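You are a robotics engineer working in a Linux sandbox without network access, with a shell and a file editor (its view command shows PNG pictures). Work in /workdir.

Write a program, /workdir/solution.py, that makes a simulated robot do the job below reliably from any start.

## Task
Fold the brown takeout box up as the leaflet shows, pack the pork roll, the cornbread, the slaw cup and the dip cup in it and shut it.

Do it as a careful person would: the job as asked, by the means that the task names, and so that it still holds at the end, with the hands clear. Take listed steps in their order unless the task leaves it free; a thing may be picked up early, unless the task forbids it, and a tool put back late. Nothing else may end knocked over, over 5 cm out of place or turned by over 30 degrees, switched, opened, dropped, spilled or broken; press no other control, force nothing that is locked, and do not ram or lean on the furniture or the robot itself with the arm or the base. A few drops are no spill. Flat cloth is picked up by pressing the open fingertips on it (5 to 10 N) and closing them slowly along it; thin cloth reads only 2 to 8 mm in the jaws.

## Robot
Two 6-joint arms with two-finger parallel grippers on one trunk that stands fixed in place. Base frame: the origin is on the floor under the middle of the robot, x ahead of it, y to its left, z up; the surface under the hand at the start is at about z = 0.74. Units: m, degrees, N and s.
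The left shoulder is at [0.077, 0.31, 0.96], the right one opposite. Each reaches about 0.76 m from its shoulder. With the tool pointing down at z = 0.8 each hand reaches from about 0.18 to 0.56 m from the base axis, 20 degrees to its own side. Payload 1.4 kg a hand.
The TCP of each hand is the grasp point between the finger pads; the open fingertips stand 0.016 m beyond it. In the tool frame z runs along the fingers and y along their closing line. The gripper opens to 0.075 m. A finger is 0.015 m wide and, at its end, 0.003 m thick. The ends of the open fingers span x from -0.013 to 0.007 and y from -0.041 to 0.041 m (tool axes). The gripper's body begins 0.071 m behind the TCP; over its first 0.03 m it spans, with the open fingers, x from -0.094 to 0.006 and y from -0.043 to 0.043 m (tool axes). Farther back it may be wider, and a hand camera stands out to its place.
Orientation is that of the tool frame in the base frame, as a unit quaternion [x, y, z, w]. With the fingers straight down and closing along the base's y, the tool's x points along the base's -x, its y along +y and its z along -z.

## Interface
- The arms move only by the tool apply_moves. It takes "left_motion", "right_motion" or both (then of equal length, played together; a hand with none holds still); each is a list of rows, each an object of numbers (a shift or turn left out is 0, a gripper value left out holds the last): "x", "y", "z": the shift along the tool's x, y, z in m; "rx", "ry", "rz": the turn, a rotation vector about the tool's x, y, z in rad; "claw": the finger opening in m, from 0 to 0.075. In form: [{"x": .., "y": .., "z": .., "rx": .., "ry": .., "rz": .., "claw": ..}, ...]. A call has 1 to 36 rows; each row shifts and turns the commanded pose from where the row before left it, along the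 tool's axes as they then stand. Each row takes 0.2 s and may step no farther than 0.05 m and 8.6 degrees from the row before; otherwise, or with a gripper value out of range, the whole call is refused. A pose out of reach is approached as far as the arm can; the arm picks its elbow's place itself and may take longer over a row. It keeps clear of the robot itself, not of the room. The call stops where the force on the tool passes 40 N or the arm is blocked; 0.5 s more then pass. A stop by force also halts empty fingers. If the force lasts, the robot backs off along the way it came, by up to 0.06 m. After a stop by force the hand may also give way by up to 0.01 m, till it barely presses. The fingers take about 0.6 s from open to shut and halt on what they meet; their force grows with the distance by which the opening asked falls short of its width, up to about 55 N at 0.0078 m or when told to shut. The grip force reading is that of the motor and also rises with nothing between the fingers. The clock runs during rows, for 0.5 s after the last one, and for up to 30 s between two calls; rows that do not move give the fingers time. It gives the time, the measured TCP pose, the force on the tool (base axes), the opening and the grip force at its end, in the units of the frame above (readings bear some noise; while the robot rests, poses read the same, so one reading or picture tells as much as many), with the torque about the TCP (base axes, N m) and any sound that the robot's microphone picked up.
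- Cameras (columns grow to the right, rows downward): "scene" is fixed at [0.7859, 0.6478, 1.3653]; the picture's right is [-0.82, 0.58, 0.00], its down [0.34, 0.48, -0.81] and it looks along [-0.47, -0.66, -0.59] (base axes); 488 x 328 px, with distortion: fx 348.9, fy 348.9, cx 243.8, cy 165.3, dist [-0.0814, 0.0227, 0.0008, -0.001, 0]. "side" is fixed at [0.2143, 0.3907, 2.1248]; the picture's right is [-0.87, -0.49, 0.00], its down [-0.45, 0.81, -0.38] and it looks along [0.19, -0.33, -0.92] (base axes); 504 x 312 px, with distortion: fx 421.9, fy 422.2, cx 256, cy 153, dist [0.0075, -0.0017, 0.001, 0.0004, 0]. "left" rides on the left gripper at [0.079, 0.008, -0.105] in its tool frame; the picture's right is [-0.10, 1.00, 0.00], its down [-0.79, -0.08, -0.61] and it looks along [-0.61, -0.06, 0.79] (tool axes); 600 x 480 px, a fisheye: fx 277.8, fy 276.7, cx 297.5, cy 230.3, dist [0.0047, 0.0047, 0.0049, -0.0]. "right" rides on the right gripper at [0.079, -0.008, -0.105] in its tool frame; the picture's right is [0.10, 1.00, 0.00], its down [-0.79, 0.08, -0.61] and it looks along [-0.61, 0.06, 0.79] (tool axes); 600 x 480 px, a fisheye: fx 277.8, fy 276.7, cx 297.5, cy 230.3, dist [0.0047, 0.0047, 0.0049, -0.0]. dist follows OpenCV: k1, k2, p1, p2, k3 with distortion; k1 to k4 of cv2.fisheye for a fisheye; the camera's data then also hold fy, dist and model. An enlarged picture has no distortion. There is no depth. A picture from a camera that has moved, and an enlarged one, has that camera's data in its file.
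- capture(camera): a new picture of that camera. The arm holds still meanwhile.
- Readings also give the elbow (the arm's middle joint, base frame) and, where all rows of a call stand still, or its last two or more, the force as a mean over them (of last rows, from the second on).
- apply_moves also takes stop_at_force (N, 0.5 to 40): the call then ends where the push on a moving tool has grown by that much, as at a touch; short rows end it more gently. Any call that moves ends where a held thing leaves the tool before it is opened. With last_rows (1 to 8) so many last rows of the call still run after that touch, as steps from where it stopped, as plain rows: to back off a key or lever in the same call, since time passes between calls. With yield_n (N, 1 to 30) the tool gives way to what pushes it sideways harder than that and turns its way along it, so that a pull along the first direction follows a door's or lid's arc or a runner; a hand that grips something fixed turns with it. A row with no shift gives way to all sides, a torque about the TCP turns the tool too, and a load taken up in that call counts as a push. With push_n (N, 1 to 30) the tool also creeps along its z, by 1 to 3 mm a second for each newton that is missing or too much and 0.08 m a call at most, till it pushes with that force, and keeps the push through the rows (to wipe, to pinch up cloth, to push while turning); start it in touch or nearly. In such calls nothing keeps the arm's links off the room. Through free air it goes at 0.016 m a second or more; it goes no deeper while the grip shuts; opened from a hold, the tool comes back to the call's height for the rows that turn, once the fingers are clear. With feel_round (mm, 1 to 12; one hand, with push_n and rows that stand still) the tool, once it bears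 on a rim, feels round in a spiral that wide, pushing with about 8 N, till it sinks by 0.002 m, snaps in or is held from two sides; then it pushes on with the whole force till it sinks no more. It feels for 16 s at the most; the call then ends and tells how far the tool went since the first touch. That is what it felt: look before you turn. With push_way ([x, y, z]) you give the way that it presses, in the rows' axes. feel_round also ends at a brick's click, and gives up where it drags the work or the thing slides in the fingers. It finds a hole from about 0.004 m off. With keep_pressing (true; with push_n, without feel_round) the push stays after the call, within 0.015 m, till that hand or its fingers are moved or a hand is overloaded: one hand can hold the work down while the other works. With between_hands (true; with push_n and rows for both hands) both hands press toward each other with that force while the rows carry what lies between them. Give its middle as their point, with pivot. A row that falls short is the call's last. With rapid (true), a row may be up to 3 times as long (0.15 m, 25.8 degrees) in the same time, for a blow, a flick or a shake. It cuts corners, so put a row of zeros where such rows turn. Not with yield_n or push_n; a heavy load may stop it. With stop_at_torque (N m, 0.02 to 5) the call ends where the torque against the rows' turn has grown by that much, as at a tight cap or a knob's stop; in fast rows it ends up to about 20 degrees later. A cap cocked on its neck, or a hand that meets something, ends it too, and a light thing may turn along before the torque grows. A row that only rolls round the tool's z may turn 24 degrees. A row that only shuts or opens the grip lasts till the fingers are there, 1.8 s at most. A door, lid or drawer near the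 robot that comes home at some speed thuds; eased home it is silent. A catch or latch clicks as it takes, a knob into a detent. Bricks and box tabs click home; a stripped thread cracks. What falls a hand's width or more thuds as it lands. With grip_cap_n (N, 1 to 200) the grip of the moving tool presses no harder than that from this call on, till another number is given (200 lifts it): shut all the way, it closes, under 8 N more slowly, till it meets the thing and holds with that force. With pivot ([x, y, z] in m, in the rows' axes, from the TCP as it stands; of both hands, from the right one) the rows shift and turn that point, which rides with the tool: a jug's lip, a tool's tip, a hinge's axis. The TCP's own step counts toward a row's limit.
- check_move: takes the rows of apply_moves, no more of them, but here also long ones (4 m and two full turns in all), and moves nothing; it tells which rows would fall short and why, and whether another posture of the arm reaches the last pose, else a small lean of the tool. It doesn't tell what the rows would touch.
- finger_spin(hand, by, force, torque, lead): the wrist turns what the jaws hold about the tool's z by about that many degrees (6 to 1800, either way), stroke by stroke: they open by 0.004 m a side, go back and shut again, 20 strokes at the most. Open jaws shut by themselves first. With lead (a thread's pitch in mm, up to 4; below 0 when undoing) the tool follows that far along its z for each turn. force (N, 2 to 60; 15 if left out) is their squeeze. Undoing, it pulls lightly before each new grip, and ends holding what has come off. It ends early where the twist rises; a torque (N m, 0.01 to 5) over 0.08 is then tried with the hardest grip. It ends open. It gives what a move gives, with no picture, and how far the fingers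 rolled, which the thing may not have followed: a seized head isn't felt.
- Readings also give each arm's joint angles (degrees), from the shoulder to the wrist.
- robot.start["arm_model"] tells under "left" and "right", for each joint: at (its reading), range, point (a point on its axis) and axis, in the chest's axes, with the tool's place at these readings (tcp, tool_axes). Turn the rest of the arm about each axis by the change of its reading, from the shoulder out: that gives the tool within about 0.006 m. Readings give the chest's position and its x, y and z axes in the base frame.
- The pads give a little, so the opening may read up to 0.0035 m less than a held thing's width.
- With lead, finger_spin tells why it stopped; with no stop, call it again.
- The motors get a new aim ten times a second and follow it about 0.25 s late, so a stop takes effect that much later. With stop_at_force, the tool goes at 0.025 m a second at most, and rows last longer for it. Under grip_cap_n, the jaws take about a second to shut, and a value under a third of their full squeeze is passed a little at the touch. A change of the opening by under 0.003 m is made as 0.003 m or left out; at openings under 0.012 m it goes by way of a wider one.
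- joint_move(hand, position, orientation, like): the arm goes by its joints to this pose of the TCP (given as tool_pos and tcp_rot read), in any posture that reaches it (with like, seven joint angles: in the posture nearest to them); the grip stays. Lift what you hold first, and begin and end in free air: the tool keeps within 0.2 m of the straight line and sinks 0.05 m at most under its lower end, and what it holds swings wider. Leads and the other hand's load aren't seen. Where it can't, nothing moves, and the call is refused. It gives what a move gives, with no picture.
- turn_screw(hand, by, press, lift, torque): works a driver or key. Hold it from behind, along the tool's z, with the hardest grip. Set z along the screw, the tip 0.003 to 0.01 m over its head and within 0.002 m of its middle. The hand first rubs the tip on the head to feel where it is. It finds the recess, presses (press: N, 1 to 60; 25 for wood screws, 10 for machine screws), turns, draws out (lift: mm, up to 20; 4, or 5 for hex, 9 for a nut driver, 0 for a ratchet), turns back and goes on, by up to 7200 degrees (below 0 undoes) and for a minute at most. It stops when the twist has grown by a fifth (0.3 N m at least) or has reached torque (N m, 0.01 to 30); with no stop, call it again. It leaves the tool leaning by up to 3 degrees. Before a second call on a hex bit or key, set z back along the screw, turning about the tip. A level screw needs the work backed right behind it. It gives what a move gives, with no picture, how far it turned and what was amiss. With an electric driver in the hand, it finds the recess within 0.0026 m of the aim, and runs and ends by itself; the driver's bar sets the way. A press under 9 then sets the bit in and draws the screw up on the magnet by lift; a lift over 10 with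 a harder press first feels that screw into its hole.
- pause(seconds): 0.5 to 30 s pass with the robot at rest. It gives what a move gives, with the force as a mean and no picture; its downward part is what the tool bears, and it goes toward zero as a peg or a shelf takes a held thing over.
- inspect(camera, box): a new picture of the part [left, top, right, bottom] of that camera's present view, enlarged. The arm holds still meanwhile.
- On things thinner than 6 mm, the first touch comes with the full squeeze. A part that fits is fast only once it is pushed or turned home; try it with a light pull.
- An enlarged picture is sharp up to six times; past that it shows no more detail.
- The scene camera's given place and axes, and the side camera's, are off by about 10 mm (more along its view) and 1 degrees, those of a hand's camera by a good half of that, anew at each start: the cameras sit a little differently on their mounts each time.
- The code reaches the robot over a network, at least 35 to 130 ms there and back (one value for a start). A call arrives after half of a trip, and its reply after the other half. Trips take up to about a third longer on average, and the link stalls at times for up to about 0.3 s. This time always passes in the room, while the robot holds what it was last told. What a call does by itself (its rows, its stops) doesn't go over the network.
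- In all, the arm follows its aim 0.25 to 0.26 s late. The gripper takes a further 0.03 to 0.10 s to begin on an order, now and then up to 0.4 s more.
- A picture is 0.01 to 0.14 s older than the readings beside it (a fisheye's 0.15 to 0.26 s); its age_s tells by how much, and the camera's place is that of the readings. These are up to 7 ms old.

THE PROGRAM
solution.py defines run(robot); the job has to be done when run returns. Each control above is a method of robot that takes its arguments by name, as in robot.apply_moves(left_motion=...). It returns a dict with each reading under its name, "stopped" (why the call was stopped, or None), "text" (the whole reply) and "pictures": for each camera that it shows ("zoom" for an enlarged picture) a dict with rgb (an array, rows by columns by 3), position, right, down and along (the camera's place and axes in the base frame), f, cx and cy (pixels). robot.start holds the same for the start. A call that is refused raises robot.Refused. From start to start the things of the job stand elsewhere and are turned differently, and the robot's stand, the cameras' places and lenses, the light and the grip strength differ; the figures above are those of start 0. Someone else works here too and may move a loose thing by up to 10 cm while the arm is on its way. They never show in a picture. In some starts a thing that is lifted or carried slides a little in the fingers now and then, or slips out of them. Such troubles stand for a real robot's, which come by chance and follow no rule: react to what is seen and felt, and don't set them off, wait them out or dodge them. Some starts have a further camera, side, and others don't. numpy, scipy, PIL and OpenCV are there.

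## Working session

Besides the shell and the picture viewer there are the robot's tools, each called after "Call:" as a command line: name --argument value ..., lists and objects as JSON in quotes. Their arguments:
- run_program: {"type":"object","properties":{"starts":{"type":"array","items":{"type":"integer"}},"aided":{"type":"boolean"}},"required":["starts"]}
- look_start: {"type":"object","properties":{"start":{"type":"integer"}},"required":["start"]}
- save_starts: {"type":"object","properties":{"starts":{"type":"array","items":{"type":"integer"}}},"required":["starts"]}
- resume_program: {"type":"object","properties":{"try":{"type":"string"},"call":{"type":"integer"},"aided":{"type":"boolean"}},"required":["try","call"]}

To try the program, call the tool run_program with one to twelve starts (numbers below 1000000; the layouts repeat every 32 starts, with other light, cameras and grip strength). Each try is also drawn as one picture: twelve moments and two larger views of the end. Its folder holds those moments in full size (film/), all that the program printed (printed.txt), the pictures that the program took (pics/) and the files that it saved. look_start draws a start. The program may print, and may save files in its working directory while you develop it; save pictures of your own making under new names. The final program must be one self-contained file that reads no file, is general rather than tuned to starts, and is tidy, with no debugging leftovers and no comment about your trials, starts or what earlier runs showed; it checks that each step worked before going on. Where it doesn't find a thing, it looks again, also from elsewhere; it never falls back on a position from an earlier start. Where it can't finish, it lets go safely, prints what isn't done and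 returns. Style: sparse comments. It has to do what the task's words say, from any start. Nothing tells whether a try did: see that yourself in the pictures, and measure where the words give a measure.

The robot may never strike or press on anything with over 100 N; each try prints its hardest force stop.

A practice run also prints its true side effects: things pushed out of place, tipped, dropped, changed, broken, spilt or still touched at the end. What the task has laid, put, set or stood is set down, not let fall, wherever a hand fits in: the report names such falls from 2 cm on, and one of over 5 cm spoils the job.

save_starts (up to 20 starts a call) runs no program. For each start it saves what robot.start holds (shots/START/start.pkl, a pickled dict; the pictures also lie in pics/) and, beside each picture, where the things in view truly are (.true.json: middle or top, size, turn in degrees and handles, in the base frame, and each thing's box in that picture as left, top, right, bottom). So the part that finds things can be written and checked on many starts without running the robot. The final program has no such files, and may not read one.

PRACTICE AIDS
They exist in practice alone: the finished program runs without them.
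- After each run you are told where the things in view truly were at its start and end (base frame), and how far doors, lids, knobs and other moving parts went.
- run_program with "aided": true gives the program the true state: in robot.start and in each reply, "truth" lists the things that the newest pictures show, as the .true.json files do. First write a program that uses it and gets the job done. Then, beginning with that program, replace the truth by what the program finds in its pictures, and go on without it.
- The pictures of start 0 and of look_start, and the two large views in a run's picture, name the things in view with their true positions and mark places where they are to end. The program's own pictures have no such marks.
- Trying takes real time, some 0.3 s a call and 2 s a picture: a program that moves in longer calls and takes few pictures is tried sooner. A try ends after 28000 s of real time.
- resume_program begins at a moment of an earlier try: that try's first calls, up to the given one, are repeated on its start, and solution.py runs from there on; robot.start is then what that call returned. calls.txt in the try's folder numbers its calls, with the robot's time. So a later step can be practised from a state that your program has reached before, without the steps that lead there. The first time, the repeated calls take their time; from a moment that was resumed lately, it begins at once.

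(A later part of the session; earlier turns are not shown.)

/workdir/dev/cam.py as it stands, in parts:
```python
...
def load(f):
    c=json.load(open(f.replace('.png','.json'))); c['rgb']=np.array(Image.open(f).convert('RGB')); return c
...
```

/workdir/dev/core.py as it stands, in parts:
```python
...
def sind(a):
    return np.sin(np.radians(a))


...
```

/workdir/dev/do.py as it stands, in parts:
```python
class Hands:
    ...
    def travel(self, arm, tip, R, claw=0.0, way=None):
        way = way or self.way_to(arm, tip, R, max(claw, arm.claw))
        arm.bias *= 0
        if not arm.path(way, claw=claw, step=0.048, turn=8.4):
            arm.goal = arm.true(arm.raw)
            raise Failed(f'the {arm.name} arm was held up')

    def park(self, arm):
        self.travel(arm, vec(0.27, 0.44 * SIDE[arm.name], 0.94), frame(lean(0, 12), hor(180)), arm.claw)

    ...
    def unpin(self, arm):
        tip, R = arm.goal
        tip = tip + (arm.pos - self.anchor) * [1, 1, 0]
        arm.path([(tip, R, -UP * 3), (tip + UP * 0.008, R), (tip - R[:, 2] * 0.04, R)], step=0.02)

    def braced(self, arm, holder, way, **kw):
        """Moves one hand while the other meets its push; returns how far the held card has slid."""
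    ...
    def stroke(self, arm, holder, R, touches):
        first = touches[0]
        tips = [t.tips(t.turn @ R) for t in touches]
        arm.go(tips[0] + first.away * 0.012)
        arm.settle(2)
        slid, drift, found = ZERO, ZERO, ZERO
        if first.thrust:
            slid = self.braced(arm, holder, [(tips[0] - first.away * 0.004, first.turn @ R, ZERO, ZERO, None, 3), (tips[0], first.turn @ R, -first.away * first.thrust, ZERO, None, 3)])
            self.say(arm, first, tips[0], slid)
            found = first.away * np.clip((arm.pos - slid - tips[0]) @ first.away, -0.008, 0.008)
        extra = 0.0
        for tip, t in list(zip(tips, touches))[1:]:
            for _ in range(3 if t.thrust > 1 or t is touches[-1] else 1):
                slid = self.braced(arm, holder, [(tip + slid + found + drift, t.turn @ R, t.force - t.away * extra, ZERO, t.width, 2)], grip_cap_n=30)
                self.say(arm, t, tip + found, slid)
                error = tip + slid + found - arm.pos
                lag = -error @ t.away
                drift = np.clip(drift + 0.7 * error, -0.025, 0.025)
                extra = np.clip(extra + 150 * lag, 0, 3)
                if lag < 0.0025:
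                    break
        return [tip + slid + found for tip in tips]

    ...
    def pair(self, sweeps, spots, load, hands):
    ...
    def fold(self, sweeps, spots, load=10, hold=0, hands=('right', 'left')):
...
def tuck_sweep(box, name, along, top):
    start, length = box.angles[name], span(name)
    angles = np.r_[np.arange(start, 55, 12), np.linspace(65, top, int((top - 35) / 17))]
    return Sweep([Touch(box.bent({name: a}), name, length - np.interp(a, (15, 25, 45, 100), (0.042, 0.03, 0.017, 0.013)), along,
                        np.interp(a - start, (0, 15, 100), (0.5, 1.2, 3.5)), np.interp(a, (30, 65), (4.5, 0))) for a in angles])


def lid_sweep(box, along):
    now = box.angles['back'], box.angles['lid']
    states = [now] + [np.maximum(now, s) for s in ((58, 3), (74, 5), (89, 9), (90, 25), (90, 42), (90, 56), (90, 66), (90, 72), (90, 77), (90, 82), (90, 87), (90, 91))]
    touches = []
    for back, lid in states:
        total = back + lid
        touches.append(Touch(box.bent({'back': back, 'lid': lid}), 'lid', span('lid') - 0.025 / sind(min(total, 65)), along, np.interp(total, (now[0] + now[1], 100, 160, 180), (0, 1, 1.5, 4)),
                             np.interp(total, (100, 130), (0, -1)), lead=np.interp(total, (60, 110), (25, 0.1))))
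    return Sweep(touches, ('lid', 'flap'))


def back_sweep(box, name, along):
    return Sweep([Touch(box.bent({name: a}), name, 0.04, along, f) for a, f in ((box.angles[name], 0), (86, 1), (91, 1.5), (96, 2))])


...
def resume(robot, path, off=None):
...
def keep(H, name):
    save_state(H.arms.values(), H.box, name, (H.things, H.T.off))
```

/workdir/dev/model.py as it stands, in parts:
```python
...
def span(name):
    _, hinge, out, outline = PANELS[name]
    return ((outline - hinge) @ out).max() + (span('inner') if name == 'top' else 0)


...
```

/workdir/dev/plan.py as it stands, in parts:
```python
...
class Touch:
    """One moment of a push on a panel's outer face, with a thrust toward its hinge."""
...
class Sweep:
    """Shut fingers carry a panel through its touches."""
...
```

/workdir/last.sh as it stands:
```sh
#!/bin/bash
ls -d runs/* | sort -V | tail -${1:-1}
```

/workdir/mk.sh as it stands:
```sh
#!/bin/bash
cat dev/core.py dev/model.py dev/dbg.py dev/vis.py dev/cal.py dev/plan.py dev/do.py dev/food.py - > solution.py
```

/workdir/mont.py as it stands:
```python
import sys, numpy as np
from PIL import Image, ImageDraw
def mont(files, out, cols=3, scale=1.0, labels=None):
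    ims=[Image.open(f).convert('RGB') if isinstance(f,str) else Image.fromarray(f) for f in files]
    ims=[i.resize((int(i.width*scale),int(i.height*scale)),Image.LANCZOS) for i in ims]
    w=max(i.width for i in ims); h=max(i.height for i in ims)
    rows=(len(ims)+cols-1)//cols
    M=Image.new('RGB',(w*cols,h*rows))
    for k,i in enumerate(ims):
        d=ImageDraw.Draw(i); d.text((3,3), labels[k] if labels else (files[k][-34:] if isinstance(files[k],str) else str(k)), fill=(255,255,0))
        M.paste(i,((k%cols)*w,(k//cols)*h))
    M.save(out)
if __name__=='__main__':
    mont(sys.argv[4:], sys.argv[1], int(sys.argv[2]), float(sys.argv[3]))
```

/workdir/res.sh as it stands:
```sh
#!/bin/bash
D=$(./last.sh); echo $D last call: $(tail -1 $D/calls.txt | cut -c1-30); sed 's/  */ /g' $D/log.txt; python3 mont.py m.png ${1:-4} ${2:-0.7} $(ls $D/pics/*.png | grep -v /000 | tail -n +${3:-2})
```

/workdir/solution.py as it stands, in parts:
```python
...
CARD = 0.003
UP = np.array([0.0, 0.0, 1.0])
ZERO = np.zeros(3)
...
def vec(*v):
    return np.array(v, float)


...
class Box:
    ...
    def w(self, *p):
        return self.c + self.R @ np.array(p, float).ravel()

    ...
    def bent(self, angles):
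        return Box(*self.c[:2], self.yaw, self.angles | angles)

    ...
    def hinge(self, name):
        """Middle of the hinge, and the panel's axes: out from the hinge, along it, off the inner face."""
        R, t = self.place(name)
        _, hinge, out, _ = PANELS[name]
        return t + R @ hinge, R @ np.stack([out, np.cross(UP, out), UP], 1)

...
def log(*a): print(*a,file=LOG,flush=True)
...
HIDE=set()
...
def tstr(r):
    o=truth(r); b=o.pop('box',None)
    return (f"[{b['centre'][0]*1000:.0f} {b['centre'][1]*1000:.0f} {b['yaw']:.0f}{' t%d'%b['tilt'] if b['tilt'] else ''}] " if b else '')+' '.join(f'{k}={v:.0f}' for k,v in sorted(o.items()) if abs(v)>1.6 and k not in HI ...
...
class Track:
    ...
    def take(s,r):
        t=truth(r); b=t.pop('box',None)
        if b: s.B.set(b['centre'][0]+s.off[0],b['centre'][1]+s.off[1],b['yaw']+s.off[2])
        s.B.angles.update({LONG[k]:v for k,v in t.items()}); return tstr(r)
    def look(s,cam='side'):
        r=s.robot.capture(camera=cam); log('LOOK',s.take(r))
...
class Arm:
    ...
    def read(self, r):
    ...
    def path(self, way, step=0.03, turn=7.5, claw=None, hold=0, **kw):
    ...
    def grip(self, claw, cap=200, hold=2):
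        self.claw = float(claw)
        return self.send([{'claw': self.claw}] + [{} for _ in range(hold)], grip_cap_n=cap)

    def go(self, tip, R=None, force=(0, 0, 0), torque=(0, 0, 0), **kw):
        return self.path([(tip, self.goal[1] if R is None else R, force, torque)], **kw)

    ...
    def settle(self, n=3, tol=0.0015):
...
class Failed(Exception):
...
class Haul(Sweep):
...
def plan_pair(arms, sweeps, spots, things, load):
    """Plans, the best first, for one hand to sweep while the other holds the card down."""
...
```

```bash
cd /workdir && ./res.sh 3 1
```

```text
runs/076_start17 last call: 714 1228.5 s capture
plan 0.67 right near wing [47. 86. 75.] z [-0.2 -0.5 -0.9] x [-0.1 0.9 -0.5] pin [-58. -20.] [ 0. 0.6 -0.8] t 1
w 0.0028
 near wing 76 err [ 0.4 0.6 -1.1] push [1.4 2.1 7.6] pin [-0.1 -0.3] [381 28 -180] bw=9 flap=96 lid=2 rw=76
 near wing 76 err [ 1.2 0.9 -4.2] push [ 2.5 2. 11.3] pin [-0.8 -0.3] [381 28 -180] bw=16 flap=96 lid=6 rw=75
 near wing 76 err [ 1.5 -0.4 -2.7] push [1.5 1.2 8.1] pin [-0.4 0.1] [381 28 -180] bw=29 flap=96 lid=7 rw=75
 near wing 76 err [ 2.5 3. -6.2] push [ 1.1 -0.2 5.7] pin [0.1 0.4] [381 29 -180] bw=42 flap=96 lid=7 rw=76
 near wing 76 err [ 3.4 5.2 -5.9] push [ 0.7 -1.3 4.2] pin [-0.2 0.5] [381 29 180] bw=56 flap=96 lid=7 rw=76
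 near wing 76 err [ 3.2 7.9 -4. ] push [ 0.6 -2. 2.5] pin [-0.1 0.6] [381 29 180] bw=71 flap=96 lid=7 rw=76
 near wing 76 err [ 3.6 8.8 -1. ] push [ 0.5 -2. 0.8] pin [-0.1 0.7] [381 29 180] bw=84 flap=96 lid=7 rw=76
back [381 29 180] bw=60 flap=96 lid=6 rw=75
[381 29 180] bw=21 flap=96 rw=75
LOOK [381 29 180] bw=21 flap=96 lid=-2 lw=68 rw=75
LID right 0.9652115435681905 [-0.1 -0.3 -0.9] [ 1. 0.1 -0.1]
 lid 58 3 err [ 8.5 -4. -4. ] push [-0.1 2.4 3. ] pin [0. 0.] [380 34 -180] bw=57 flap=96 lid=4 lw=68 rw=75
 lid 74 5 err [ 0. -0.7 4.8] push [-0.4 1.3 1.8] pin [0. 0.] [380 34 -179] bw=72 flap=96 lid=6 lw=68 rw=75
 lid 89 9 err [-1.6 1.3 0.3] push [ 0.1 -0.3 -1. ] pin [0. 0.] [380 34 -179] bw=87 flap=96 lid=8 lw=68 rw=75
 lid 90 25 err [-0.4 -2.3 -0.9] push [-0.1 -0.2 -0.4] pin [0. 0.] [380 34 -179] bw=90 flap=96 lid=23 lw=68 rw=75
 lid 90 42 err [-0.1 -0.9 1.4] push [-0.3 -0.7 -1. ] pin [0. 0.] [380 35 -179] bw=90 flap=96 lid=39 lw=68 rw=75
 lid 90 56 err [-4. -4.5 25.8] push [-0.1 -2.6 -8.2] pin [0. 0.] [384 63 -178] bw=90 flap=96 lid=40 lw=68 rw=74
 lid 90 66 err [-11.6 -14.6 36.4] push [ -0.4 -5.7 -18. ] pin [0. 0.] [390 93 -179] bw=91 flap=96 lid=40 lw=67 rw=69
 lid 90 72 err [-12.7 -13.4 49.5] push [ -0.6 -5.8 -19.9] pin [0. 0.] [391 97 -179] bw=91 flap=96 lid=41 lw=65 rw=67
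 lid 90 77 err [-12.7 -11.3 60.1] push [ -0.8 -7. -23. ] pin [0. 0.] [391 98 -179] bw=91 flap=96 lid=41 lw=63 rw=65
 lid 90 82 err [-15.1 -22.1 69. ] push [ -0.6 -6.2 -23.9] pin [0. 0.] [395 113 -179] bw=91 flap=96 lid=42 lw=61 rw=62
 lid 90 87 err [-18.1 -30.3 73.3] push [ -0.9 -6.4 -26.8] pin [0. 0.] [399 124 -178] bw=91 flap=96 lid=42 lw=59 rw=60
NOTE right stopped in row 2 (right hand): the arm was blocked (hand on something outside); the commanded pose is now the measured one
FAIL the right arm was held up
```

View /workdir/m.png

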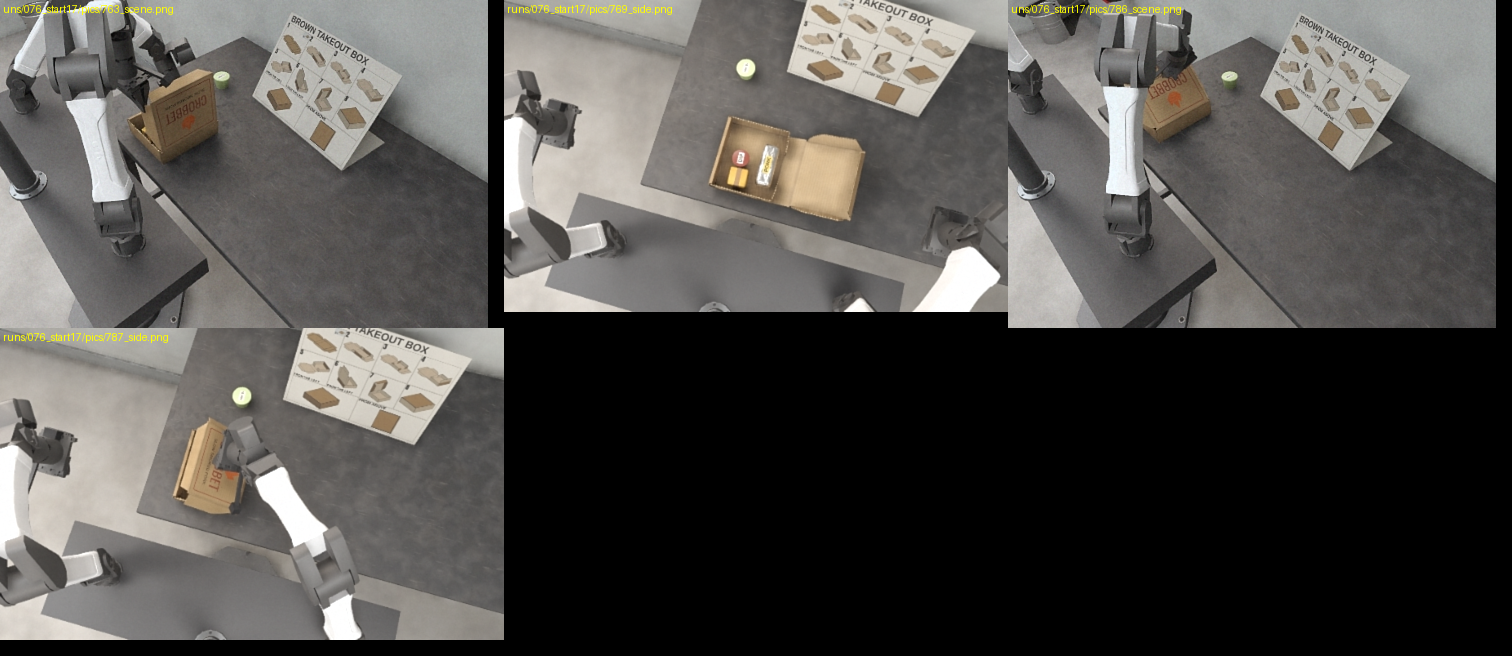

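```bash
cd /workdir
python3 - <<'E'
s=open('dev/do.py').read()
s=s.replace("np.linspace(65, top, int((top - 35) / 17))]","np.linspace(max(65, start), top, int((top - 35) / 17))]")
open('dev/do.py','w').write(s)
E
./mk.sh <<'E'
def run(robot):
    H,L,R,B=resume(robot,'/workdir/runs/075_start17/s10.pkl'); HIDE.update(('lbe','rbe','rs','rfe','lfe','ls','top','iw','fw'))
    try:
        for n in ('near wing','far wing'):
            spots=[B.w(x,y,CARD) for x in (-.04,0,.04) for y in (.17,.2,.23)]
            H.fold([tuck_sweep(B,n,a,165) for a in (-.02,0,.02)],spots,load=10,hold=2)
        keep(H,'s10')
        boxes=[B]+[B.bent({'back':a,'lid':a/10}) for a in (10,20,32,46,60,75,88)]
        n='near wing'
        spots=[B.w(-0.058,y,CARD) for y in (-.02,-.035)]
        arm,holder,haul,Q=H.pair([Haul(boxes,n,vec(0.026,0.035,0),(n,'flap'),sw) for sw in (0.8,1)],spots,10,('right',))
        first=haul.touches[0]
        arm.go(first.P+first.away*0.012); arm.settle(2); arm.go(first.P); arm.grip(0,8,hold=1)
        log('w',arm.width)
        H.braced(arm,holder,[(t.P,t.turn@Q,t.box.hinge('lid')[1]@vec(0.5,0,1),ZERO,None,2) for t in haul.touches[1:]])
        log(tstr(robot.pause(seconds=5)))
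        H.braced(arm,holder,[(t.P,t.turn@Q) for t in haul.touches[-2:2:-1]]); log('back',tstr(arm.last))
        tip,Q=arm.goal
        arm.path([(tip,Q,ZERO,ZERO,0.03,3),(tip-Q[:,2]*0.05,Q)],grip_cap_n=200)
        log(H.T.take(arm.last)); H.park(arm); H.unpin(holder); H.park(holder); H.T.look()
        keep(H,'s11')
        options=[(*o,sw,a) for sw in [lid_sweep(B,0)] for a in (L,R) for o in sw.options(a,H.things,1)]
        score,Q,entry,_,sw,arm=max(options,key=lambda o:o[0]); log('LID',arm.name,score,Q[:,2]@B.R,Q[:,0]@B.R)
        H.travel(arm,entry,sw.touches[0].turn@Q)
        tips=H.stroke(arm,None,Q,sw.touches)
        robot.capture(camera='scene')
        arm.path([(tips[-1],Q,-UP*9,ZERO,None,4)]); log('press',tstr(arm.last))
        arm.go(tips[-1]+UP*0.06); log('up',H.T.take(arm.last))
        H.park(arm); log(tstr(robot.pause(seconds=3))); H.T.look()
        keep(H,'s12')
    except (Failed,AssertionError) as e:
        log('FAIL',e)
    robot.capture(camera='scene'); robot.capture(camera='side')
E
cat > t.py <<'E'
from solution import *
class Rb:
    start=pickle.load(open('shots/17/start.pkl','rb'))
rb=Rb(); rb.start['truth']=[]
H,L,R,B=resume(rb,'/workdir/runs/075_start17/s10.pkl')
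np.set_printoptions(precision=2)
for n in ('near wing','far wing'):
  spots=[B.w(x,y,CARD) for x in (-.04,0,.04) for y in (.17,.2,.23)]
  p=plan_pair([R,L],[tuck_sweep(B,n,a,165) for a in (-.02,0,.02)],spots,H.things,10)
  print(n,[(round(q[0],2),q[1].name,np.round(q[-3:],3)) for q in p[:3]])
E
python3 t.py
```

```text
near wing [(np.float64(0.76), 'right', array([0.04, 0.97, 0.85])), (np.float64(0.73), 'right', array([0.05, 0.96, 0.84])), (np.float64(0.69), 'right', array([0.07, 0.97, 0.79]))]
far wing [(np.float64(0.83), 'right', array([0.05, 0.96, 0.86])), (np.float64(0.81), 'right', array([0.06, 0.95, 0.86])), (np.float64(0.81), 'right', array([0.05, 0.94, 0.88]))]
```

Call:
resume_program --try "075_start17" --call 671 --aided true

```text
start 17: the program ran to its end; ended at 1314 s after 80 calls; force stops 0; side effects: to roll broken; takeout lid is still touched; pork roll was let fall 3 cm into its place; picture: runs/077_start17/film.png
truly, at the start (base frame, m): brown takeout box middle [0.412, -0.213, 0.741], turned 175.0 degrees; pork roll middle [0.495, 0.037, 0.759], turned -2.0 degrees; brown takeout box inside top [0.412, -0.215, 0.743], turned 175.0 degrees; cornbread middle [0.349, 0.072, 0.757], turned 54.0 degrees; slaw cup middle [0.577, 0.185, 0.76], turned -172.0 degrees; dip cup middle [0.459, 0.211, 0.756], turned 15.0 degrees; brown takeout box right side middle [0.285, -0.203, 0.741], turned to 0.0 degrees (shut 90.0, open 0.0); brown takeout box right front ear middle [0.294, -0.086, 0.741], turned to -0.0 degrees (shut 90.0, open 0.0); brown takeout box front wall middle [0.422, -0.095, 0.741], turned to -0.0 degrees (shut 90.0, open 0.0); brown takeout box wall top middle [0.424, -0.066, 0.741], turned to -0.0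 degrees (shut 90.0, open 0.0); brown takeout box right back ear middle [0.275, -0.32, 0.741], turned to 0.0 degrees (shut 90.0, open 0.0); brown takeout box inner wall middle [0.426, -0.036, 0.741], turned to -0.0 degrees (shut 90.0, open 0.0); brown takeout box back wall middle [0.403, -0.331, 0.741], turned to -0.0 degrees (shut 90.0, open 0.0); brown takeout box left side middle [0.54, -0.223, 0.741], turned to 0.0 degrees (shut 90.0, open 0.0); brown takeout box left front ear middle [0.549, -0.106, 0.741], turned to -0.0 degrees (shut 90.0, open 0.0); brown takeout box right lid wing middle [0.276, -0.438, 0.741], turned to 0.0 degrees (shut 90.0, open 0.0)
truly, at the end (base frame, m): brown takeout box middle [0.393, 0.136, 0.741], turned -178.0 degrees; pork roll middle [0.386, 0.078, 0.76], turned 3.0 degrees; brown takeout box inside top [0.393, 0.134, 0.743], turned -178.0 degrees; cornbread middle [0.334, 0.155, 0.76], turned 5.0 degrees; slaw cup middle [0.646, 0.117, 0.76], turned -179.0 degrees; dip cup middle [0.389, 0.16, 0.759], turned 7.0 degrees; brown takeout box lid middle [0.394, 0.098, 0.863], turned to 37.6 degrees (shut 90.0, open 0.0); brown takeout box lid flap middle [0.392, 0.171, 0.921], turned to 78.5 degrees (shut 90.0, open 0.0); brown takeout box right lid wing middle [0.299, 0.113, 0.853], turned to 96.0 degrees (shut 90.0, open 0.0); brown takeout box left lid wing middle [0.496, 0.119, 0.853], turned to 76.2 degrees (shut 90.0, open 0.0); brown takeout box back wall middle [0.396, 0.044, 0.768], turned to 90.5 degrees (shut 90.0, open 0.0); brown takeout box right back ear middle [0.323, 0.045, 0.769], turned to 90.0 degrees (shut 90.0, open 0.0); brown takeout box left back ear middle [0.469, 0.05, 0.769], turned to 90.0 degrees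 (shut 90.0, open 0.0); brown takeout box wall top middle [0.39, 0.224, 0.795], turned to 81.0 degrees (shut 90.0, open 0.0); brown takeout box right side middle [0.291, 0.132, 0.768], turned to 88.7 degrees (shut 90.0, open 0.0); brown takeout box left side middle [0.495, 0.139, 0.768], turned to 88.6 degrees (shut 90.0, open 0.0)
truly, parts that move: brown takeout box right side turns from 90 (shut) to 0 (open) degrees: 0 at the start, 0 to 90 on the way, 88.7 at the end; brown takeout box right front ear turns from 90 (shut) to 0 (open) degrees: -0 at the start, -0 to -0 on the way, -0 at the end; brown takeout box front wall turns from 90 (shut) to 0 (open) degrees: -0 at the start, -0 to 89.5 on the way, 89.5 at the end; brown takeout box wall top turns from 90 (shut) to 0 (open) degrees: -0 at the start, -0 to 81 on the way, 81 at the end; brown takeout box right back ear turns from 90 (shut) to 0 (open) degrees: 0 at the start, 0 to 90 on the way, 90 at the end; brown takeout box inner wall turns from 90 (shut) to 0 (open) degrees: -0 at the start, -0 to 98.2 on the way, 98.2 at the end; brown takeout box back wall turns from 90 (shut) to 0 (open) degrees: -0 at the start, -0.1 to 90.5 on the way, 90.5 at the end; brown takeout box left side turns from 90 (shut) to 0 (open) degrees: 0 at the start, 0 to 89.9 on the way, 88.6 at the end
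```

```bash
cd /workdir && ./res.sh 3 1
```

```text
runs/077_start17 last call: 751 1313.8 s capture
plan 0.76 right near wing [45. 97. 85.] z [-0.3 0.1 -0.9] x [ 0.1 -1. -0.1] pin [ 0. 200.] [ 0.3 0.7 -0.6] t 4
 near wing 91 err [ 2.1 -1. -2.7] push [-1.1 0.5 1.2] pin [1.4 0.7] [381 29 180] flap=96 lw=68 rw=93
 near wing 106 err [ 4.1 1.3 -2.9] push [-1.6 1. 2.7] pin [2.5 0.2] [381 29 180] flap=96 lw=68 rw=102
 near wing 120 err [ 3.1 1.1 -3.3] push [-1.6 1.1 4.3] pin [3.5 0.2] [381 29 180] flap=96 lw=68 rw=119
 near wing 135 err [ 5. 1.2 -1.9] push [-2.7 0.5 1.4] pin [3.1 0.5] [381 29 180] flap=96 lw=68 rw=131
 near wing 150 err [ 5.2 1.6 -1.3] push [-2.7 0.3 -0.8] pin [ 3.1 -0. ] [381 29 180] flap=96 lw=68 rw=147
 near wing 165 err [ 6.6 2.4 -1.9] push [-2.4 -0. -2.4] pin [ 1.4 -0.8] [381 29 180] flap=96 lw=68 rw=166
held [381 29 180] flap=96 lw=68 rw=166
LOOK [381 29 180] flap=96 lw=68 rw=96
plan 0.82 right far wing [47. 96. 88.] z [ 0. 0. -1.] x [ 0.1 -1. 0. ] pin [ 40. 200.] [-0.2 0.3 -0.9] t 4
 far wing 84 err [ 1.2 -0. -5.2] push [1.1 0. 2.6] pin [-1. -0.2] [381 29 180] flap=96 lw=80 rw=96
 far wing 100 err [ 1.2 -0.1 -6. ] push [1.5 0.4 3.8] pin [-1.5 -0.3] [381 29 180] flap=96 lw=94 rw=96
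 far wing 116 err [-2.7 0.3 -2.7] push [2.2 0.5 3.9] pin [-1.6 -0.3] [381 29 180] flap=96 lw=100 rw=96
 far wing 133 err [-8.6 0.6 1.5] push [3.5 0.5 3.1] pin [-1.7 -0.4] [381 29 180] flap=96 lw=103 rw=96
 far wing 149 err [-10.1 0.7 6.6] push [ 4.1 -0.1 -0.5] pin [-1.7 -0.3] [381 29 180] flap=96 lw=112 rw=96
 far wing 165 err [-14.2 0.5 5.8] push [ 4.4 -0.3 -3.1] pin [-1.2 -0.1] [381 29 180] flap=96 lw=124 rw=96
 far wing 165 err [-13.4 0.3 5.5] push [ 5.2 -0.3 -3.5] pin [-1.3 -0.1] [381 29 180] flap=96 lw=125 rw=96
 far wing 165 err [-10. 0.4 2.8] push [ 4.8 -0.9 -6. ] pin [-1.2 -0.1] [381 29 180] flap=96 lw=138 rw=96
held [381 29 180] flap=96 lw=140 rw=96
LOOK [381 29 180] flap=96 lw=81 rw=96
plan 0.55 right near wing [47. 67. 75.] z [ 0.1 -0.1 -1. ] x [ 0. 1. -0.1] pin [-58. -20.] [ 0. 0.6 -0.8] t 1
w 0.0022
[376 35 177] bw=79 flap=56 rw=94
back [380 30 180] bw=32 flap=78 lid=3 rw=96
[380 30 180] bw=31 flap=78 rw=96
LOOK [380 30 180] bw=31 flap=78 lw=81 rw=96
LID right 0.9647821218614507 [-0.1 -0.3 -0.9] [ 1. 0.1 -0.1]
 lid 58 3 err [ 3.6 -3.2 -2.4] push [-0.4 2.1 2.6] pin [0. 0.] [379 31 180] bw=58 flap=78 lid=4 lw=81 rw=96
 lid 74 5 err [2.4 1.1 1.3] push [-0.4 1. 2.2] pin [0. 0.] [379 31 180] bw=73 flap=78 lid=6 lw=81 rw=96
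 lid 89 9 err [ 0.7 -3.3 1.1] push [-0.1 0. -0.5] pin [0. 0.] [379 31 180] bw=90 flap=78 lid=8 lw=81 rw=96
 lid 90 25 err [0.3 0.4 1.6] push [-0. -0.3 -0.9] pin [0. 0.] [379 31 180] bw=90 flap=78 lid=24 lw=81 rw=96
 lid 90 42 err [-1.2 -4.3 3.8] push [-0.4 -1. -1.9] pin [0. 0.] [380 38 -180] bw=90 flap=78 lid=39 lw=81 rw=96
 lid 90 56 err [-4.5 -2. 27.4] push [ -0. -3.5 -10.2] pin [0. 0.] [384 59 -179] bw=90 flap=78 lid=40 lw=79 rw=96
 lid 90 66 err [-15.3 -24.9 46.4] push [ -0.5 -5.6 -19.8] pin [0. 0.] [395 96 -178] bw=90 flap=78 lid=40 lw=77 rw=96
 lid 90 72 err [-15.8 -18.3 59.8] push [ -0.8 -4.8 -20.4] pin [0. 0.] [395 96 -178] bw=90 flap=78 lid=41 lw=77 rw=96
NOTE right stopped in row 2 (right hand): the arm was blocked (hand on something outside); the commanded pose is now the measured one
FAIL the right arm was held up
```

View /workdir/m.png

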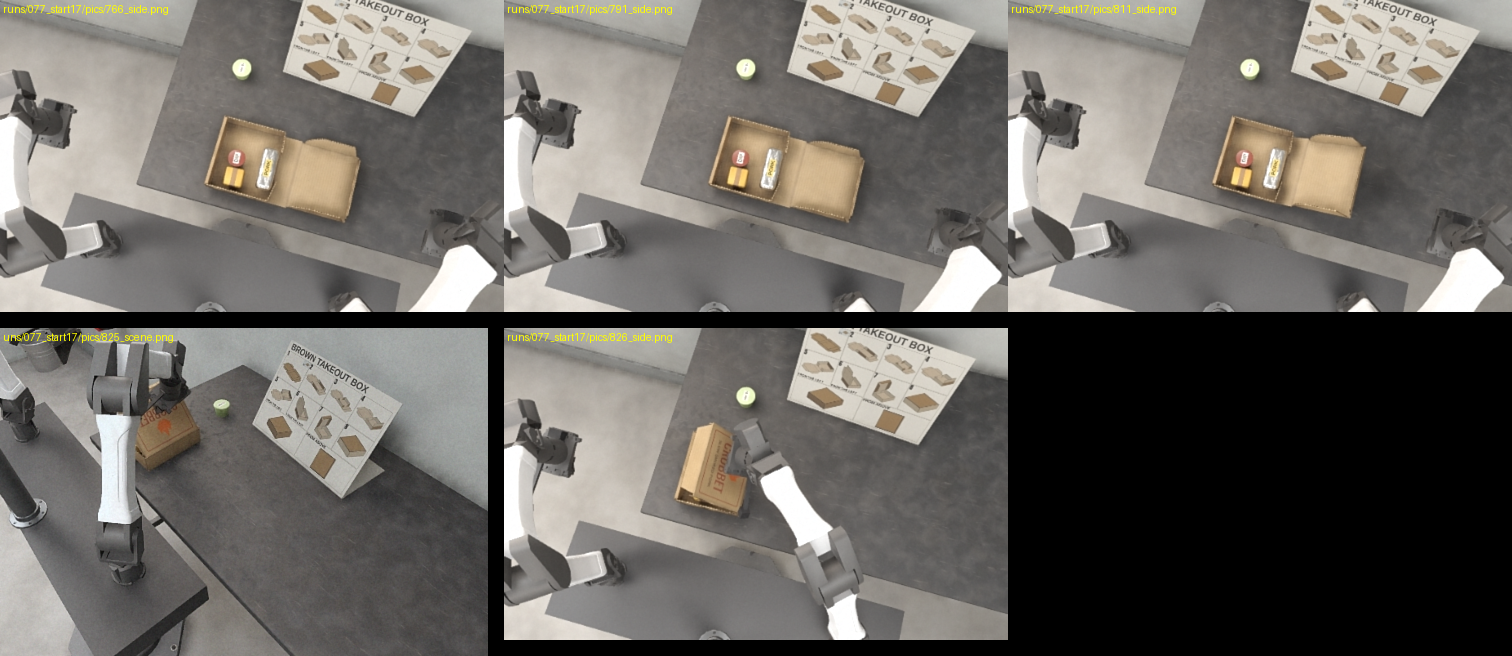

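```bash
cd /workdir && grep -n capture runs/077_start17/calls.txt | tail -6; python3 - <<'E'
s=open('dev/do.py').read()
s=s.replace("for _ in range(3 if t.thrust > 1 or t is touches[-1] else 1):","for _ in range(4 if t.thrust > 1 or t is touches[-1] or t.name.endswith(('wing', 'flap')) else 1):")
s=s.replace("extra = np.clip(extra + 150 * lag, 0, 3)\n","extra = np.clip(extra + 200 * lag, 0, 6)\n                if lag > 0.015 and t.name == 'lid':\n                    raise Failed('jam')\n")
open('dev/do.py','w').write(s)
E
./mk.sh <<'E'
E
cat > t.py <<'E'
from solution import *
class Rb:
    start=pickle.load(open('shots/17/start.pkl','rb'))
rb=Rb(); rb.start['truth']=[]
H,L,R,B=resume(rb,'/workdir/runs/077_start17/s10.pkl')
np.set_printoptions(precision=2)
B.angles['far wing']=98
for top in (55,65,75,85):
 boxes=[B]+[B.bent({'back':a,'lid':a/10}) for a in np.linspace(0,top,7)[1:]]
 for sw in (0.6,0.8,1):
  for n,s in (('near wing',1),):
   for al in (-0.03,0.0,0.025):
    h=Haul(boxes,n,vec(0.028,s*al,0),(n,),sw)
    p=plan_pair([R],[h],[B.w(x,y,CARD) for x in (-.058,) for y in (-.02,)],H.things,10)
    print(top,sw,n,al,[(round(q[0],2),q[3][:,2]@B.R,np.round(q[-3:],3)) for q in p[:1]])
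E
python3 t.py
```

```text
671:671 1166.9 s capture
693:693 1208.2 s capture
717:717 1252.7 s capture
736:736 1296.8 s capture
750:750 1313.8 s capture
751:751 1313.8 s capture
55 0.6 near wing -0.03 [(np.float64(0.69), array([ 0.1 , -0.24, -0.96]), array([0.05, 1.  , 0.74]))]
55 0.6 near wing 0.0 [(np.float64(0.89), array([ 0.1 , -0.36, -0.93]), array([0.07, 0.99, 0.91]))]
55 0.6 near wing 0.025 [(np.float64(0.32), array([ 0.1 , -0.24, -0.96]), array([0.06, 0.45, 0.91]))]
55 0.8 near wing -0.03 [(np.float64(0.87), array([ 0.11, -0.12, -0.99]), array([0.04, 1.  , 0.91]))]
55 0.8 near wing 0.0 [(np.float64(0.89), array([ 0.11, -0.12, -0.99]), array([0.06, 1.  , 0.91]))]
55 0.8 near wing 0.025 [(np.float64(0.33), array([ 0.11,  0.  , -0.99]), array([0.06, 0.46, 0.91]))]
55 1 near wing -0.03 [(np.float64(0.89), array([ 0.11,  0.  , -0.99]), array([0.06, 1.  , 0.91]))]
55 1 near wing 0.0 [(np.float64(0.89), array([ 0.11,  0.12, -0.99]), array([0.06, 0.99, 0.91]))]
55 1 near wing 0.025 [(np.float64(0.11), array([ 0.11,  0.12, -0.99]), array([0.07, 0.27, 0.91]))]
65 0.6 near wing -0.03 [(np.float64(0.62), array([ 0.1 , -0.36, -0.93]), array([0.04, 0.99, 0.74]))]
65 0.6 near wing 0.0 [(np.float64(0.33), array([ 0.1 , -0.36, -0.93]), array([0.06, 0.48, 0.74]))]
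65 0.6 near wing 0.025 []
65 0.8 near wing -0.03 [(np.float64(0.64), array([ 0.11, -0.12, -0.99]), array([0.04, 1.  , 0.74]))]
65 0.8 near wing 0.0 [(np.float64(0.31), array([ 0.11, -0.12, -0.99]), array([0.06, 0.47, 0.74]))]
65 0.8 near wing 0.025 []
65 1 near wing -0.03 [(np.float64(0.66), array([ 0.11,  0.12, -0.99]), array([0.04, 1.  , 0.74]))]
65 1 near wing 0.0 [(np.float64(0.29), array([ 0.11,  0.12, -0.99]), array([0.06, 0.45, 0.74]))]
65 1 near wing 0.025 []
75 0.6 near wing -0.03 [(np.float64(-0.64), array([ 0.1 , -0.36, -0.93]), array([0.02, 0.38, 0.35]))]
75 0.6 near wing 0.0 []
75 0.6 near wing 0.025 []
75 0.8 near wing -0.03 []
75 0.8 near wing 0.0 []
75 0.8 near wing 0.025 []
75 1 near wing -0.03 [(np.float64(-0.76), array([ 0.1 ,  0.24, -0.96]), array([0.01, 0.48, 0.35]))]
75 1 near wing 0.0 []
75 1 near wing 0.025 []
85 0.6 near wing -0.03 []
85 0.6 near wing 0.0 []
85 0.6 near wing 0.025 []
85 0.8 near wing -0.03 []
85 0.8 near wing 0.0 []
85 0.8 near wing 0.025 []
85 1 near wing -0.03 []
85 1 near wing 0.0 []
85 1 near wing 0.025 []
```

```bash
cd /workdir && ./mk.sh <<'E'
def run(robot):
    H,L,R,B=resume(robot,'/workdir/runs/077_start17/s10.pkl'); HIDE.update(('lbe','rbe','rs','rfe','lfe','ls','top','iw','fw'))
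    try:
        for n in ('far wing',):
            spots=[B.w(x,y,CARD) for x in (-.04,0,.04) for y in (.17,.2,.23)]
            H.fold([tuck_sweep(B,n,a,165) for a in (-.02,0,.02)],spots,load=10,hold=2)
        keep(H,'s10')
        boxes=[B]+[B.bent({'back':a,'lid':a/10}) for a in (10,20,32,45,58)]
        n='near wing'
        spots=[B.w(-0.058,y,CARD) for y in (-.02,-.035)]
        arm,holder,haul,Q=H.pair([Haul(boxes,n,vec(0.028,al,0),(n,),sw) for sw in (0.8,1) for al in (-.03,-.01)],spots,10,('right',))
        first=haul.touches[0]
        arm.go(first.P+first.away*0.012); arm.settle(2); arm.go(first.P); arm.grip(0,8,hold=1)
        log('w',arm.width)
        H.braced(arm,holder,[(t.P,t.turn@Q,t.box.hinge('lid')[1]@vec(0.5,0,1),ZERO,None,2) for t in haul.touches[1:]])
        log(tstr(robot.pause(seconds=5)))
        H.braced(arm,holder,[(t.P,t.turn@Q) for t in haul.touches[-2:1:-1]]); log('back',tstr(arm.last))
        tip,Q=arm.goal
        arm.path([(tip,Q,ZERO,ZERO,0.03,3),(tip-Q[:,2]*0.05,Q)],grip_cap_n=200)
        log(H.T.take(arm.last)); H.park(arm); H.unpin(holder); H.park(holder); H.T.look()
        keep(H,'s11')
        options=[(*o,sw,a) for sw in [lid_sweep(B,0)] for a in (L,R) for o in sw.options(a,H.things,1)]
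        score,Q,entry,_,sw,arm=max(options,key=lambda o:o[0]); log('LID',arm.name,score,Q[:,2]@B.R,Q[:,0]@B.R)
        H.travel(arm,entry,sw.touches[0].turn@Q)
        tips=H.stroke(arm,None,Q,sw.touches)
        robot.capture(camera='scene')
        arm.path([(tips[-1],Q,-UP*9,ZERO,None,4)]); log('press',tstr(arm.last))
        arm.go(tips[-1]+UP*0.06); log('up',H.T.take(arm.last))
        H.park(arm); log(tstr(robot.pause(seconds=3))); H.T.look()
        keep(H,'s12')
    except (Failed,AssertionError,ValueError) as e:
        log('FAIL',e)
    robot.capture(camera='scene'); robot.capture(camera='side')
E
```

```text
(no output)
```

Call:
resume_program --try "077_start17" --call 717 --aided true

```text
start 17: the program ran to its end; ended at 1359 s after 61 calls; force stops 0; side effects: to roll broken; takeout lid is still touched; pork roll was let fall 3 cm into its place; picture: runs/078_start17/film.png
truly, at the start (base frame, m): brown takeout box middle [0.412, -0.213, 0.741], turned 175.0 degrees; pork roll middle [0.495, 0.037, 0.759], turned -2.0 degrees; brown takeout box inside top [0.412, -0.215, 0.743], turned 175.0 degrees; cornbread middle [0.349, 0.072, 0.757], turned 54.0 degrees; slaw cup middle [0.577, 0.185, 0.76], turned -172.0 degrees; dip cup middle [0.459, 0.211, 0.756], turned 15.0 degrees; brown takeout box right side middle [0.285, -0.203, 0.741], turned to 0.0 degrees (shut 90.0, open 0.0); brown takeout box right front ear middle [0.294, -0.086, 0.741], turned to -0.0 degrees (shut 90.0, open 0.0); brown takeout box front wall middle [0.422, -0.095, 0.741], turned to -0.0 degrees (shut 90.0, open 0.0); brown takeout box wall top middle [0.424, -0.066, 0.741], turned to -0.0 degrees (shut 90.0, open 0.0); brown takeout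 box right back ear middle [0.275, -0.32, 0.741], turned to 0.0 degrees (shut 90.0, open 0.0); brown takeout box inner wall middle [0.426, -0.036, 0.741], turned to -0.0 degrees (shut 90.0, open 0.0); brown takeout box back wall middle [0.403, -0.331, 0.741], turned to -0.0 degrees (shut 90.0, open 0.0); brown takeout box left side middle [0.54, -0.223, 0.741], turned to 0.0 degrees (shut 90.0, open 0.0); brown takeout box left front ear middle [0.549, -0.106, 0.741], turned to -0.0 degrees (shut 90.0, open 0.0); brown takeout box right lid wing middle [0.276, -0.438, 0.741], turned to 0.0 degrees (shut 90.0, open 0.0)
truly, at the end (base frame, m): brown takeout box middle [0.378, 0.051, 0.741], turned 179.0 degrees; pork roll middle [0.369, -0.011, 0.76], turned -1.0 degrees; cornbread middle [0.32, 0.073, 0.76], turned 2.0 degrees; slaw cup middle [0.646, 0.117, 0.76], turned -179.0 degrees; dip cup middle [0.375, 0.079, 0.759], turned 3.0 degrees; brown takeout box lid middle [0.378, 0.044, 0.817], turned to 74.5 degrees (shut 90.0, open 0.0); brown takeout box lid flap middle [0.379, 0.131, 0.817], turned to 96.0 degrees (shut 90.0, open 0.0); brown takeout box wall top middle [0.379, 0.14, 0.795], turned to 81.3 degrees (shut 90.0, open 0.0); brown takeout box front wall middle [0.38, 0.143, 0.768], turned to 89.5 degrees (shut 90.0, open 0.0); brown takeout box left lid wing middle [0.473, 0.051, 0.798], turned to 94.4 degrees (shut 90.0, open 0.0); brown takeout box right lid wing middle [0.283, 0.054, 0.798], turned to 96.1 degrees (shut 90.0, open 0.0); brown takeout box left side middle [0.48, 0.05, 0.768], turned to 89.5 degrees (shut 90.0, open 0.0); brown takeout box right side middle [0.276, 0.053, 0.768], turned to 88.7 degrees (shut 90.0, open 0.0);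 brown takeout box back wall middle [0.376, -0.04, 0.768], turned to 90.5 degrees (shut 90.0, open 0.0); brown takeout box left back ear middle [0.449, -0.038, 0.768], turned to 90.1 degrees (shut 90.0, open 0.0); brown takeout box right back ear middle [0.304, -0.036, 0.769], turned to 90.1 degrees (shut 90.0, open 0.0)
truly, parts that move: brown takeout box right side turns from 90 (shut) to 0 (open) degrees: 0 at the start, 0 to 90 on the way, 88.7 at the end; brown takeout box right front ear turns from 90 (shut) to 0 (open) degrees: -0 at the start, -0 to -0 on the way, -0 at the end; brown takeout box front wall turns from 90 (shut) to 0 (open) degrees: -0 at the start, -0 to 89.5 on the way, 89.5 at the end; brown takeout box wall top turns from 90 (shut) to 0 (open) degrees: -0 at the start, -0 to 81.3 on the way, 81.3 at the end; brown takeout box right back ear turns from 90 (shut) to 0 (open) degrees: 0 at the start, 0 to 90.1 on the way, 90.1 at the end; brown takeout box inner wall turns from 90 (shut) to 0 (open) degrees: -0 at the start, -0 to 98.2 on the way, 97.8 at the end; brown takeout box back wall turns from 90 (shut) to 0 (open) degrees: -0 at the start, -0.1 to 90.5 on the way, 90.5 at the end; brown takeout box left side turns from 90 (shut) to 0 (open) degrees: 0 at the start, 0 to 89.9 on the way, 89.5 at the end
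```

```bash
cd /workdir && ./res.sh 3 1
```

```text
runs/078_start17 last call: 778 1359.4 s capture
plan 0.82 right far wing [48. 97. 88.] z [ 0. 0. -1.] x [ 0.1 -1. 0. ] pin [ 40. 200.] [-0.2 0.3 -0.9] t 4
 far wing 95 err [ 2.8 1.5 -5. ] push [ 1.2 -0.1 2.5] pin [-1. -0.6] [381 29 180] flap=96 lw=94 rw=96
 far wing 109 err [ 0.1 1.2 -5. ] push [ 1.7 -0. 3.5] pin [-1.2 -0.5] [381 29 180] flap=96 lw=100 rw=96
 far wing 123 err [-5.1 0.9 -1.1] push [ 2.3 -0. 3.1] pin [-1.3 -0.6] [381 29 180] flap=96 lw=102 rw=96
 far wing 123 err [-1.4 0.6 -0.8] push [ 3. -0. 3.] pin [-1.4 -1. ] [381 29 180] flap=96 lw=108 rw=96
 far wing 137 err [-3.1 0.4 2.4] push [ 3.1 -0.4 1.3] pin [-1.4 -0.8] [381 29 180] flap=96 lw=118 rw=96
 far wing 137 err [0.6 0.7 0.3] push [ 3.5 -0.4 0.9] pin [-1.7 -0.9] [381 29 180] flap=96 lw=126 rw=96
 far wing 151 err [-1.1 0.5 2.9] push [ 2.8 -0.8 -1.2] pin [-1.3 -0.7] [381 29 180] flap=96 lw=138 rw=96
 far wing 151 err [ 2.1 0.5 -0.7] push [ 3. -0.8 -1.2] pin [-1.4 -0.6] [381 29 180] flap=96 lw=146 rw=96
 far wing 165 err [-0.1 0.4 1.3] push [ 1.9 -1.5 -5.6] pin [-0.6 -0.5] [381 29 180] flap=96 lw=160 rw=96
held [381 29 180] flap=96 lw=162 rw=96
LOOK [381 29 180] flap=96 lw=94 rw=96
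plan 0.89 right near wing [ 54. 100. 91.] z [ 0.1 0. -1. ] x [0. 1. 0.] pin [-58. -20.] [ 0.2 0.5 -0.9] t 1
w 0.0028
[377 33 178 t1] bw=49 flap=96 lid=3 rw=95
back [380 31 179] bw=19 flap=96 lid=4 rw=96
[380 31 179] bw=17 flap=96 rw=96
LOOK [380 31 179] bw=17 flap=96 lw=94 rw=96
LID right 0.9623305240945937 [-0.1 -0.3 -0.9] [ 1. -0.2 -0. ]
 lid 58 3 err [ 4.9 -0.8 -4.7] push [0.3 1.1 2.5] pin [0. 0.] [378 51 179] bw=49 flap=96 lid=8 lw=94 rw=96
 lid 74 5 err [1.1 0.6 0.6] push [-0.4 1. 2.6] pin [0. 0.] [378 51 179] bw=65 flap=96 lid=10 lw=94 rw=96
 lid 89 9 err [-1.3 -2.9 2. ] push [ 0.2 0. -0.3] pin [0. 0.] [378 51 179] bw=83 flap=96 lid=10 lw=94 rw=96
 lid 90 25 err [ 0. -0.2 2.8] push [ 0.3 -0.4 -0.9] pin [0. 0.] [378 51 179] bw=90 flap=96 lid=17 lw=94 rw=96
 lid 90 42 err [ 1.2 -3.6 2. ] push [-0.3 -0.8 -1.2] pin [0. 0.] [378 51 179] bw=90 flap=96 lid=36 lw=94 rw=96
 lid 90 56 err [ 0.3 -3.4 3. ] push [-0.3 -0.3 -1.9] pin [0. 0.] [378 51 179] bw=90 flap=96 lid=50 lw=94 rw=96
 lid 90 66 err [ 0.2 -2.5 0.9] push [-0.1 -0.2 -3.2] pin [0. 0.] [378 51 179] bw=90 flap=96 lid=62 lw=94 rw=96
 lid 90 72 err [-0.5 -0.4 -2.2] push [-0.1 -0.1 -3. ] pin [0. 0.] [378 51 179] bw=90 flap=96 lid=70 lw=94 rw=96
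 lid 90 77 err [-0.6 0.1 -0.1] push [ 0. -0.2 -3.7] pin [0. 0.] [378 51 179] bw=90 flap=96 lid=74 lw=94 rw=96
 lid 90 82 err [-0.8 2.6 11.7] push [-0.2 -2.5 -8.5] pin [0. 0.] [378 51 179] bw=90 flap=96 lid=74 lw=94 rw=96
 lid 90 87 err [-0.5 3.9 23.6] push [ -0.7 -6.2 -18.3] pin [0. 0.] [378 51 179] bw=90 flap=96 lid=74 lw=94 rw=96
FAIL jam
```

View /workdir/m.png

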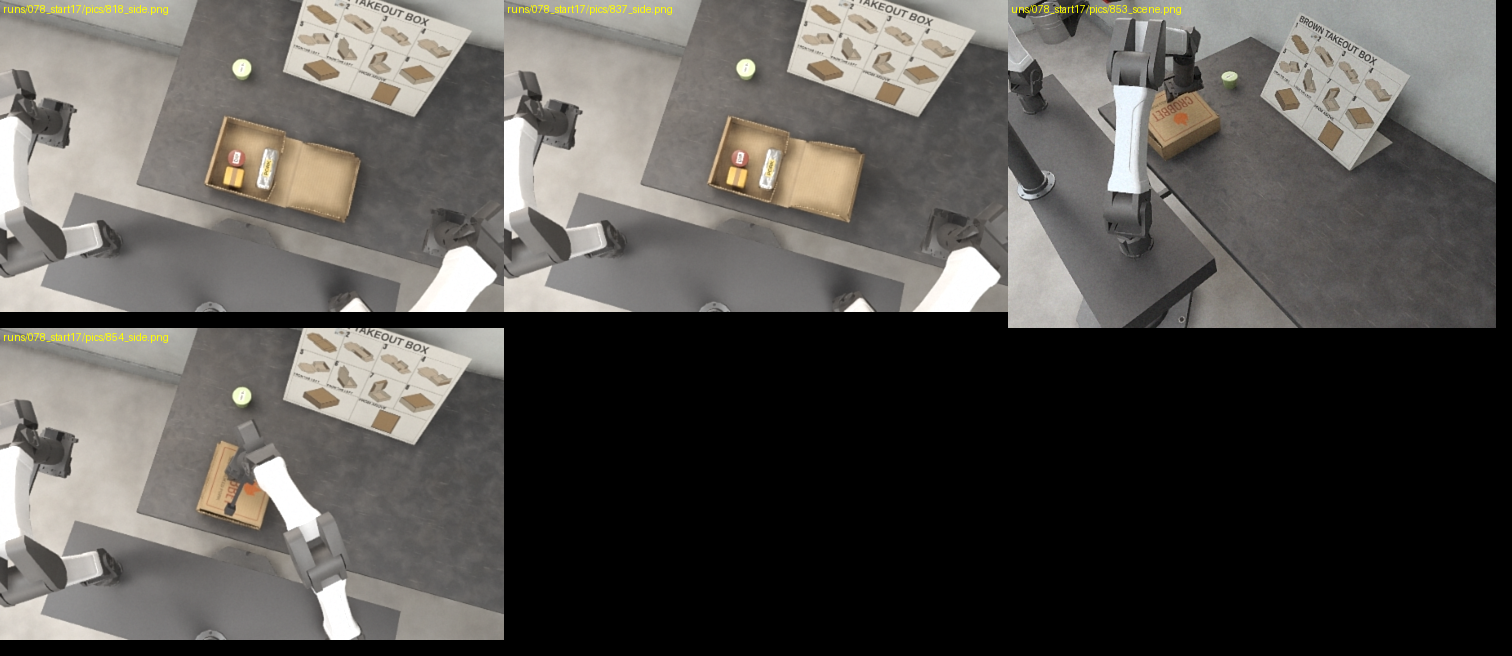

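```bash
cd /workdir
grep -n capture runs/078_start17/calls.txt | tail -4; python3 - <<'E'
s=open('dev/do.py').read()
a=s.index('def lid_sweep'); b=s.index('def back_sweep')
s=s[:a]+'''def lid_sweep(box, along):
    now = box.angles['back'], box.angles['lid']
    states = [now] + [(a, a / 12) for a in np.arange(now[0] + 12, 84, 13)] + [(89, 9), (90, 25), (90, 42), (90, 56), (89, 66), (87, 73), (86, 78), (86, 83), (89, 86), (90, 91)]
    touches = []
    for back, lid in states:
        total = back + lid
        touches.append(Touch(box.bent({'back': back, 'lid': lid}), 'lid', span('lid') - 0.025 / sind(np.clip(total, 20, 65)), along, np.interp(total, (now[0] + now[1], 60, 160, 180), (0, 1, 1.5, 4)),
                             np.interp(total, (100, 130, 150, 160, 170, 178), (0, -0.5, -0.5, 0.5, 0.5, -1)), lead=np.interp(total, (60, 110), (25, 0.1))))
    return Sweep(touches, ('lid', 'flap'))


'''+s[b:]
open('dev/do.py','w').write(s)
E
./mk.sh <<'E'
def run(robot):
    H,L,R,B=resume(robot,'/workdir/runs/078_start17/s11.pkl'); HIDE.update(('lbe','rbe','rs','rfe','lfe','ls','top','iw','fw'))
    try:
        options=[(*o,sw,a) for sw in [lid_sweep(B,0)] for a in (L,R) for o in sw.options(a,H.things,1)]
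        score,Q,entry,_,sw,arm=max(options,key=lambda o:o[0]); log('LID',arm.name,score,Q[:,2]@B.R,Q[:,0]@B.R)
        H.travel(arm,entry,sw.touches[0].turn@Q)
        tips=H.stroke(arm,None,Q,sw.touches)
        robot.capture(camera='scene')
        arm.path([(tips[-1],Q,-UP*9,ZERO,None,4)]); log('press',tstr(arm.last))
        keep(H,'s_press')
        arm.go(tips[-1]+UP*0.06); log('up',H.T.take(arm.last))
        H.park(arm); log(tstr(robot.pause(seconds=3))); H.T.look()
        keep(H,'s12')
    except (Failed,AssertionError,ValueError) as e:
        log('FAIL',e); keep(H,'s_fail')
    robot.capture(camera='scene'); robot.capture(camera='side')
E
```

```text
742:742 1297.9 s capture
761:761 1340.5 s capture
777:777 1359.3 s capture
778:778 1359.4 s capture
```

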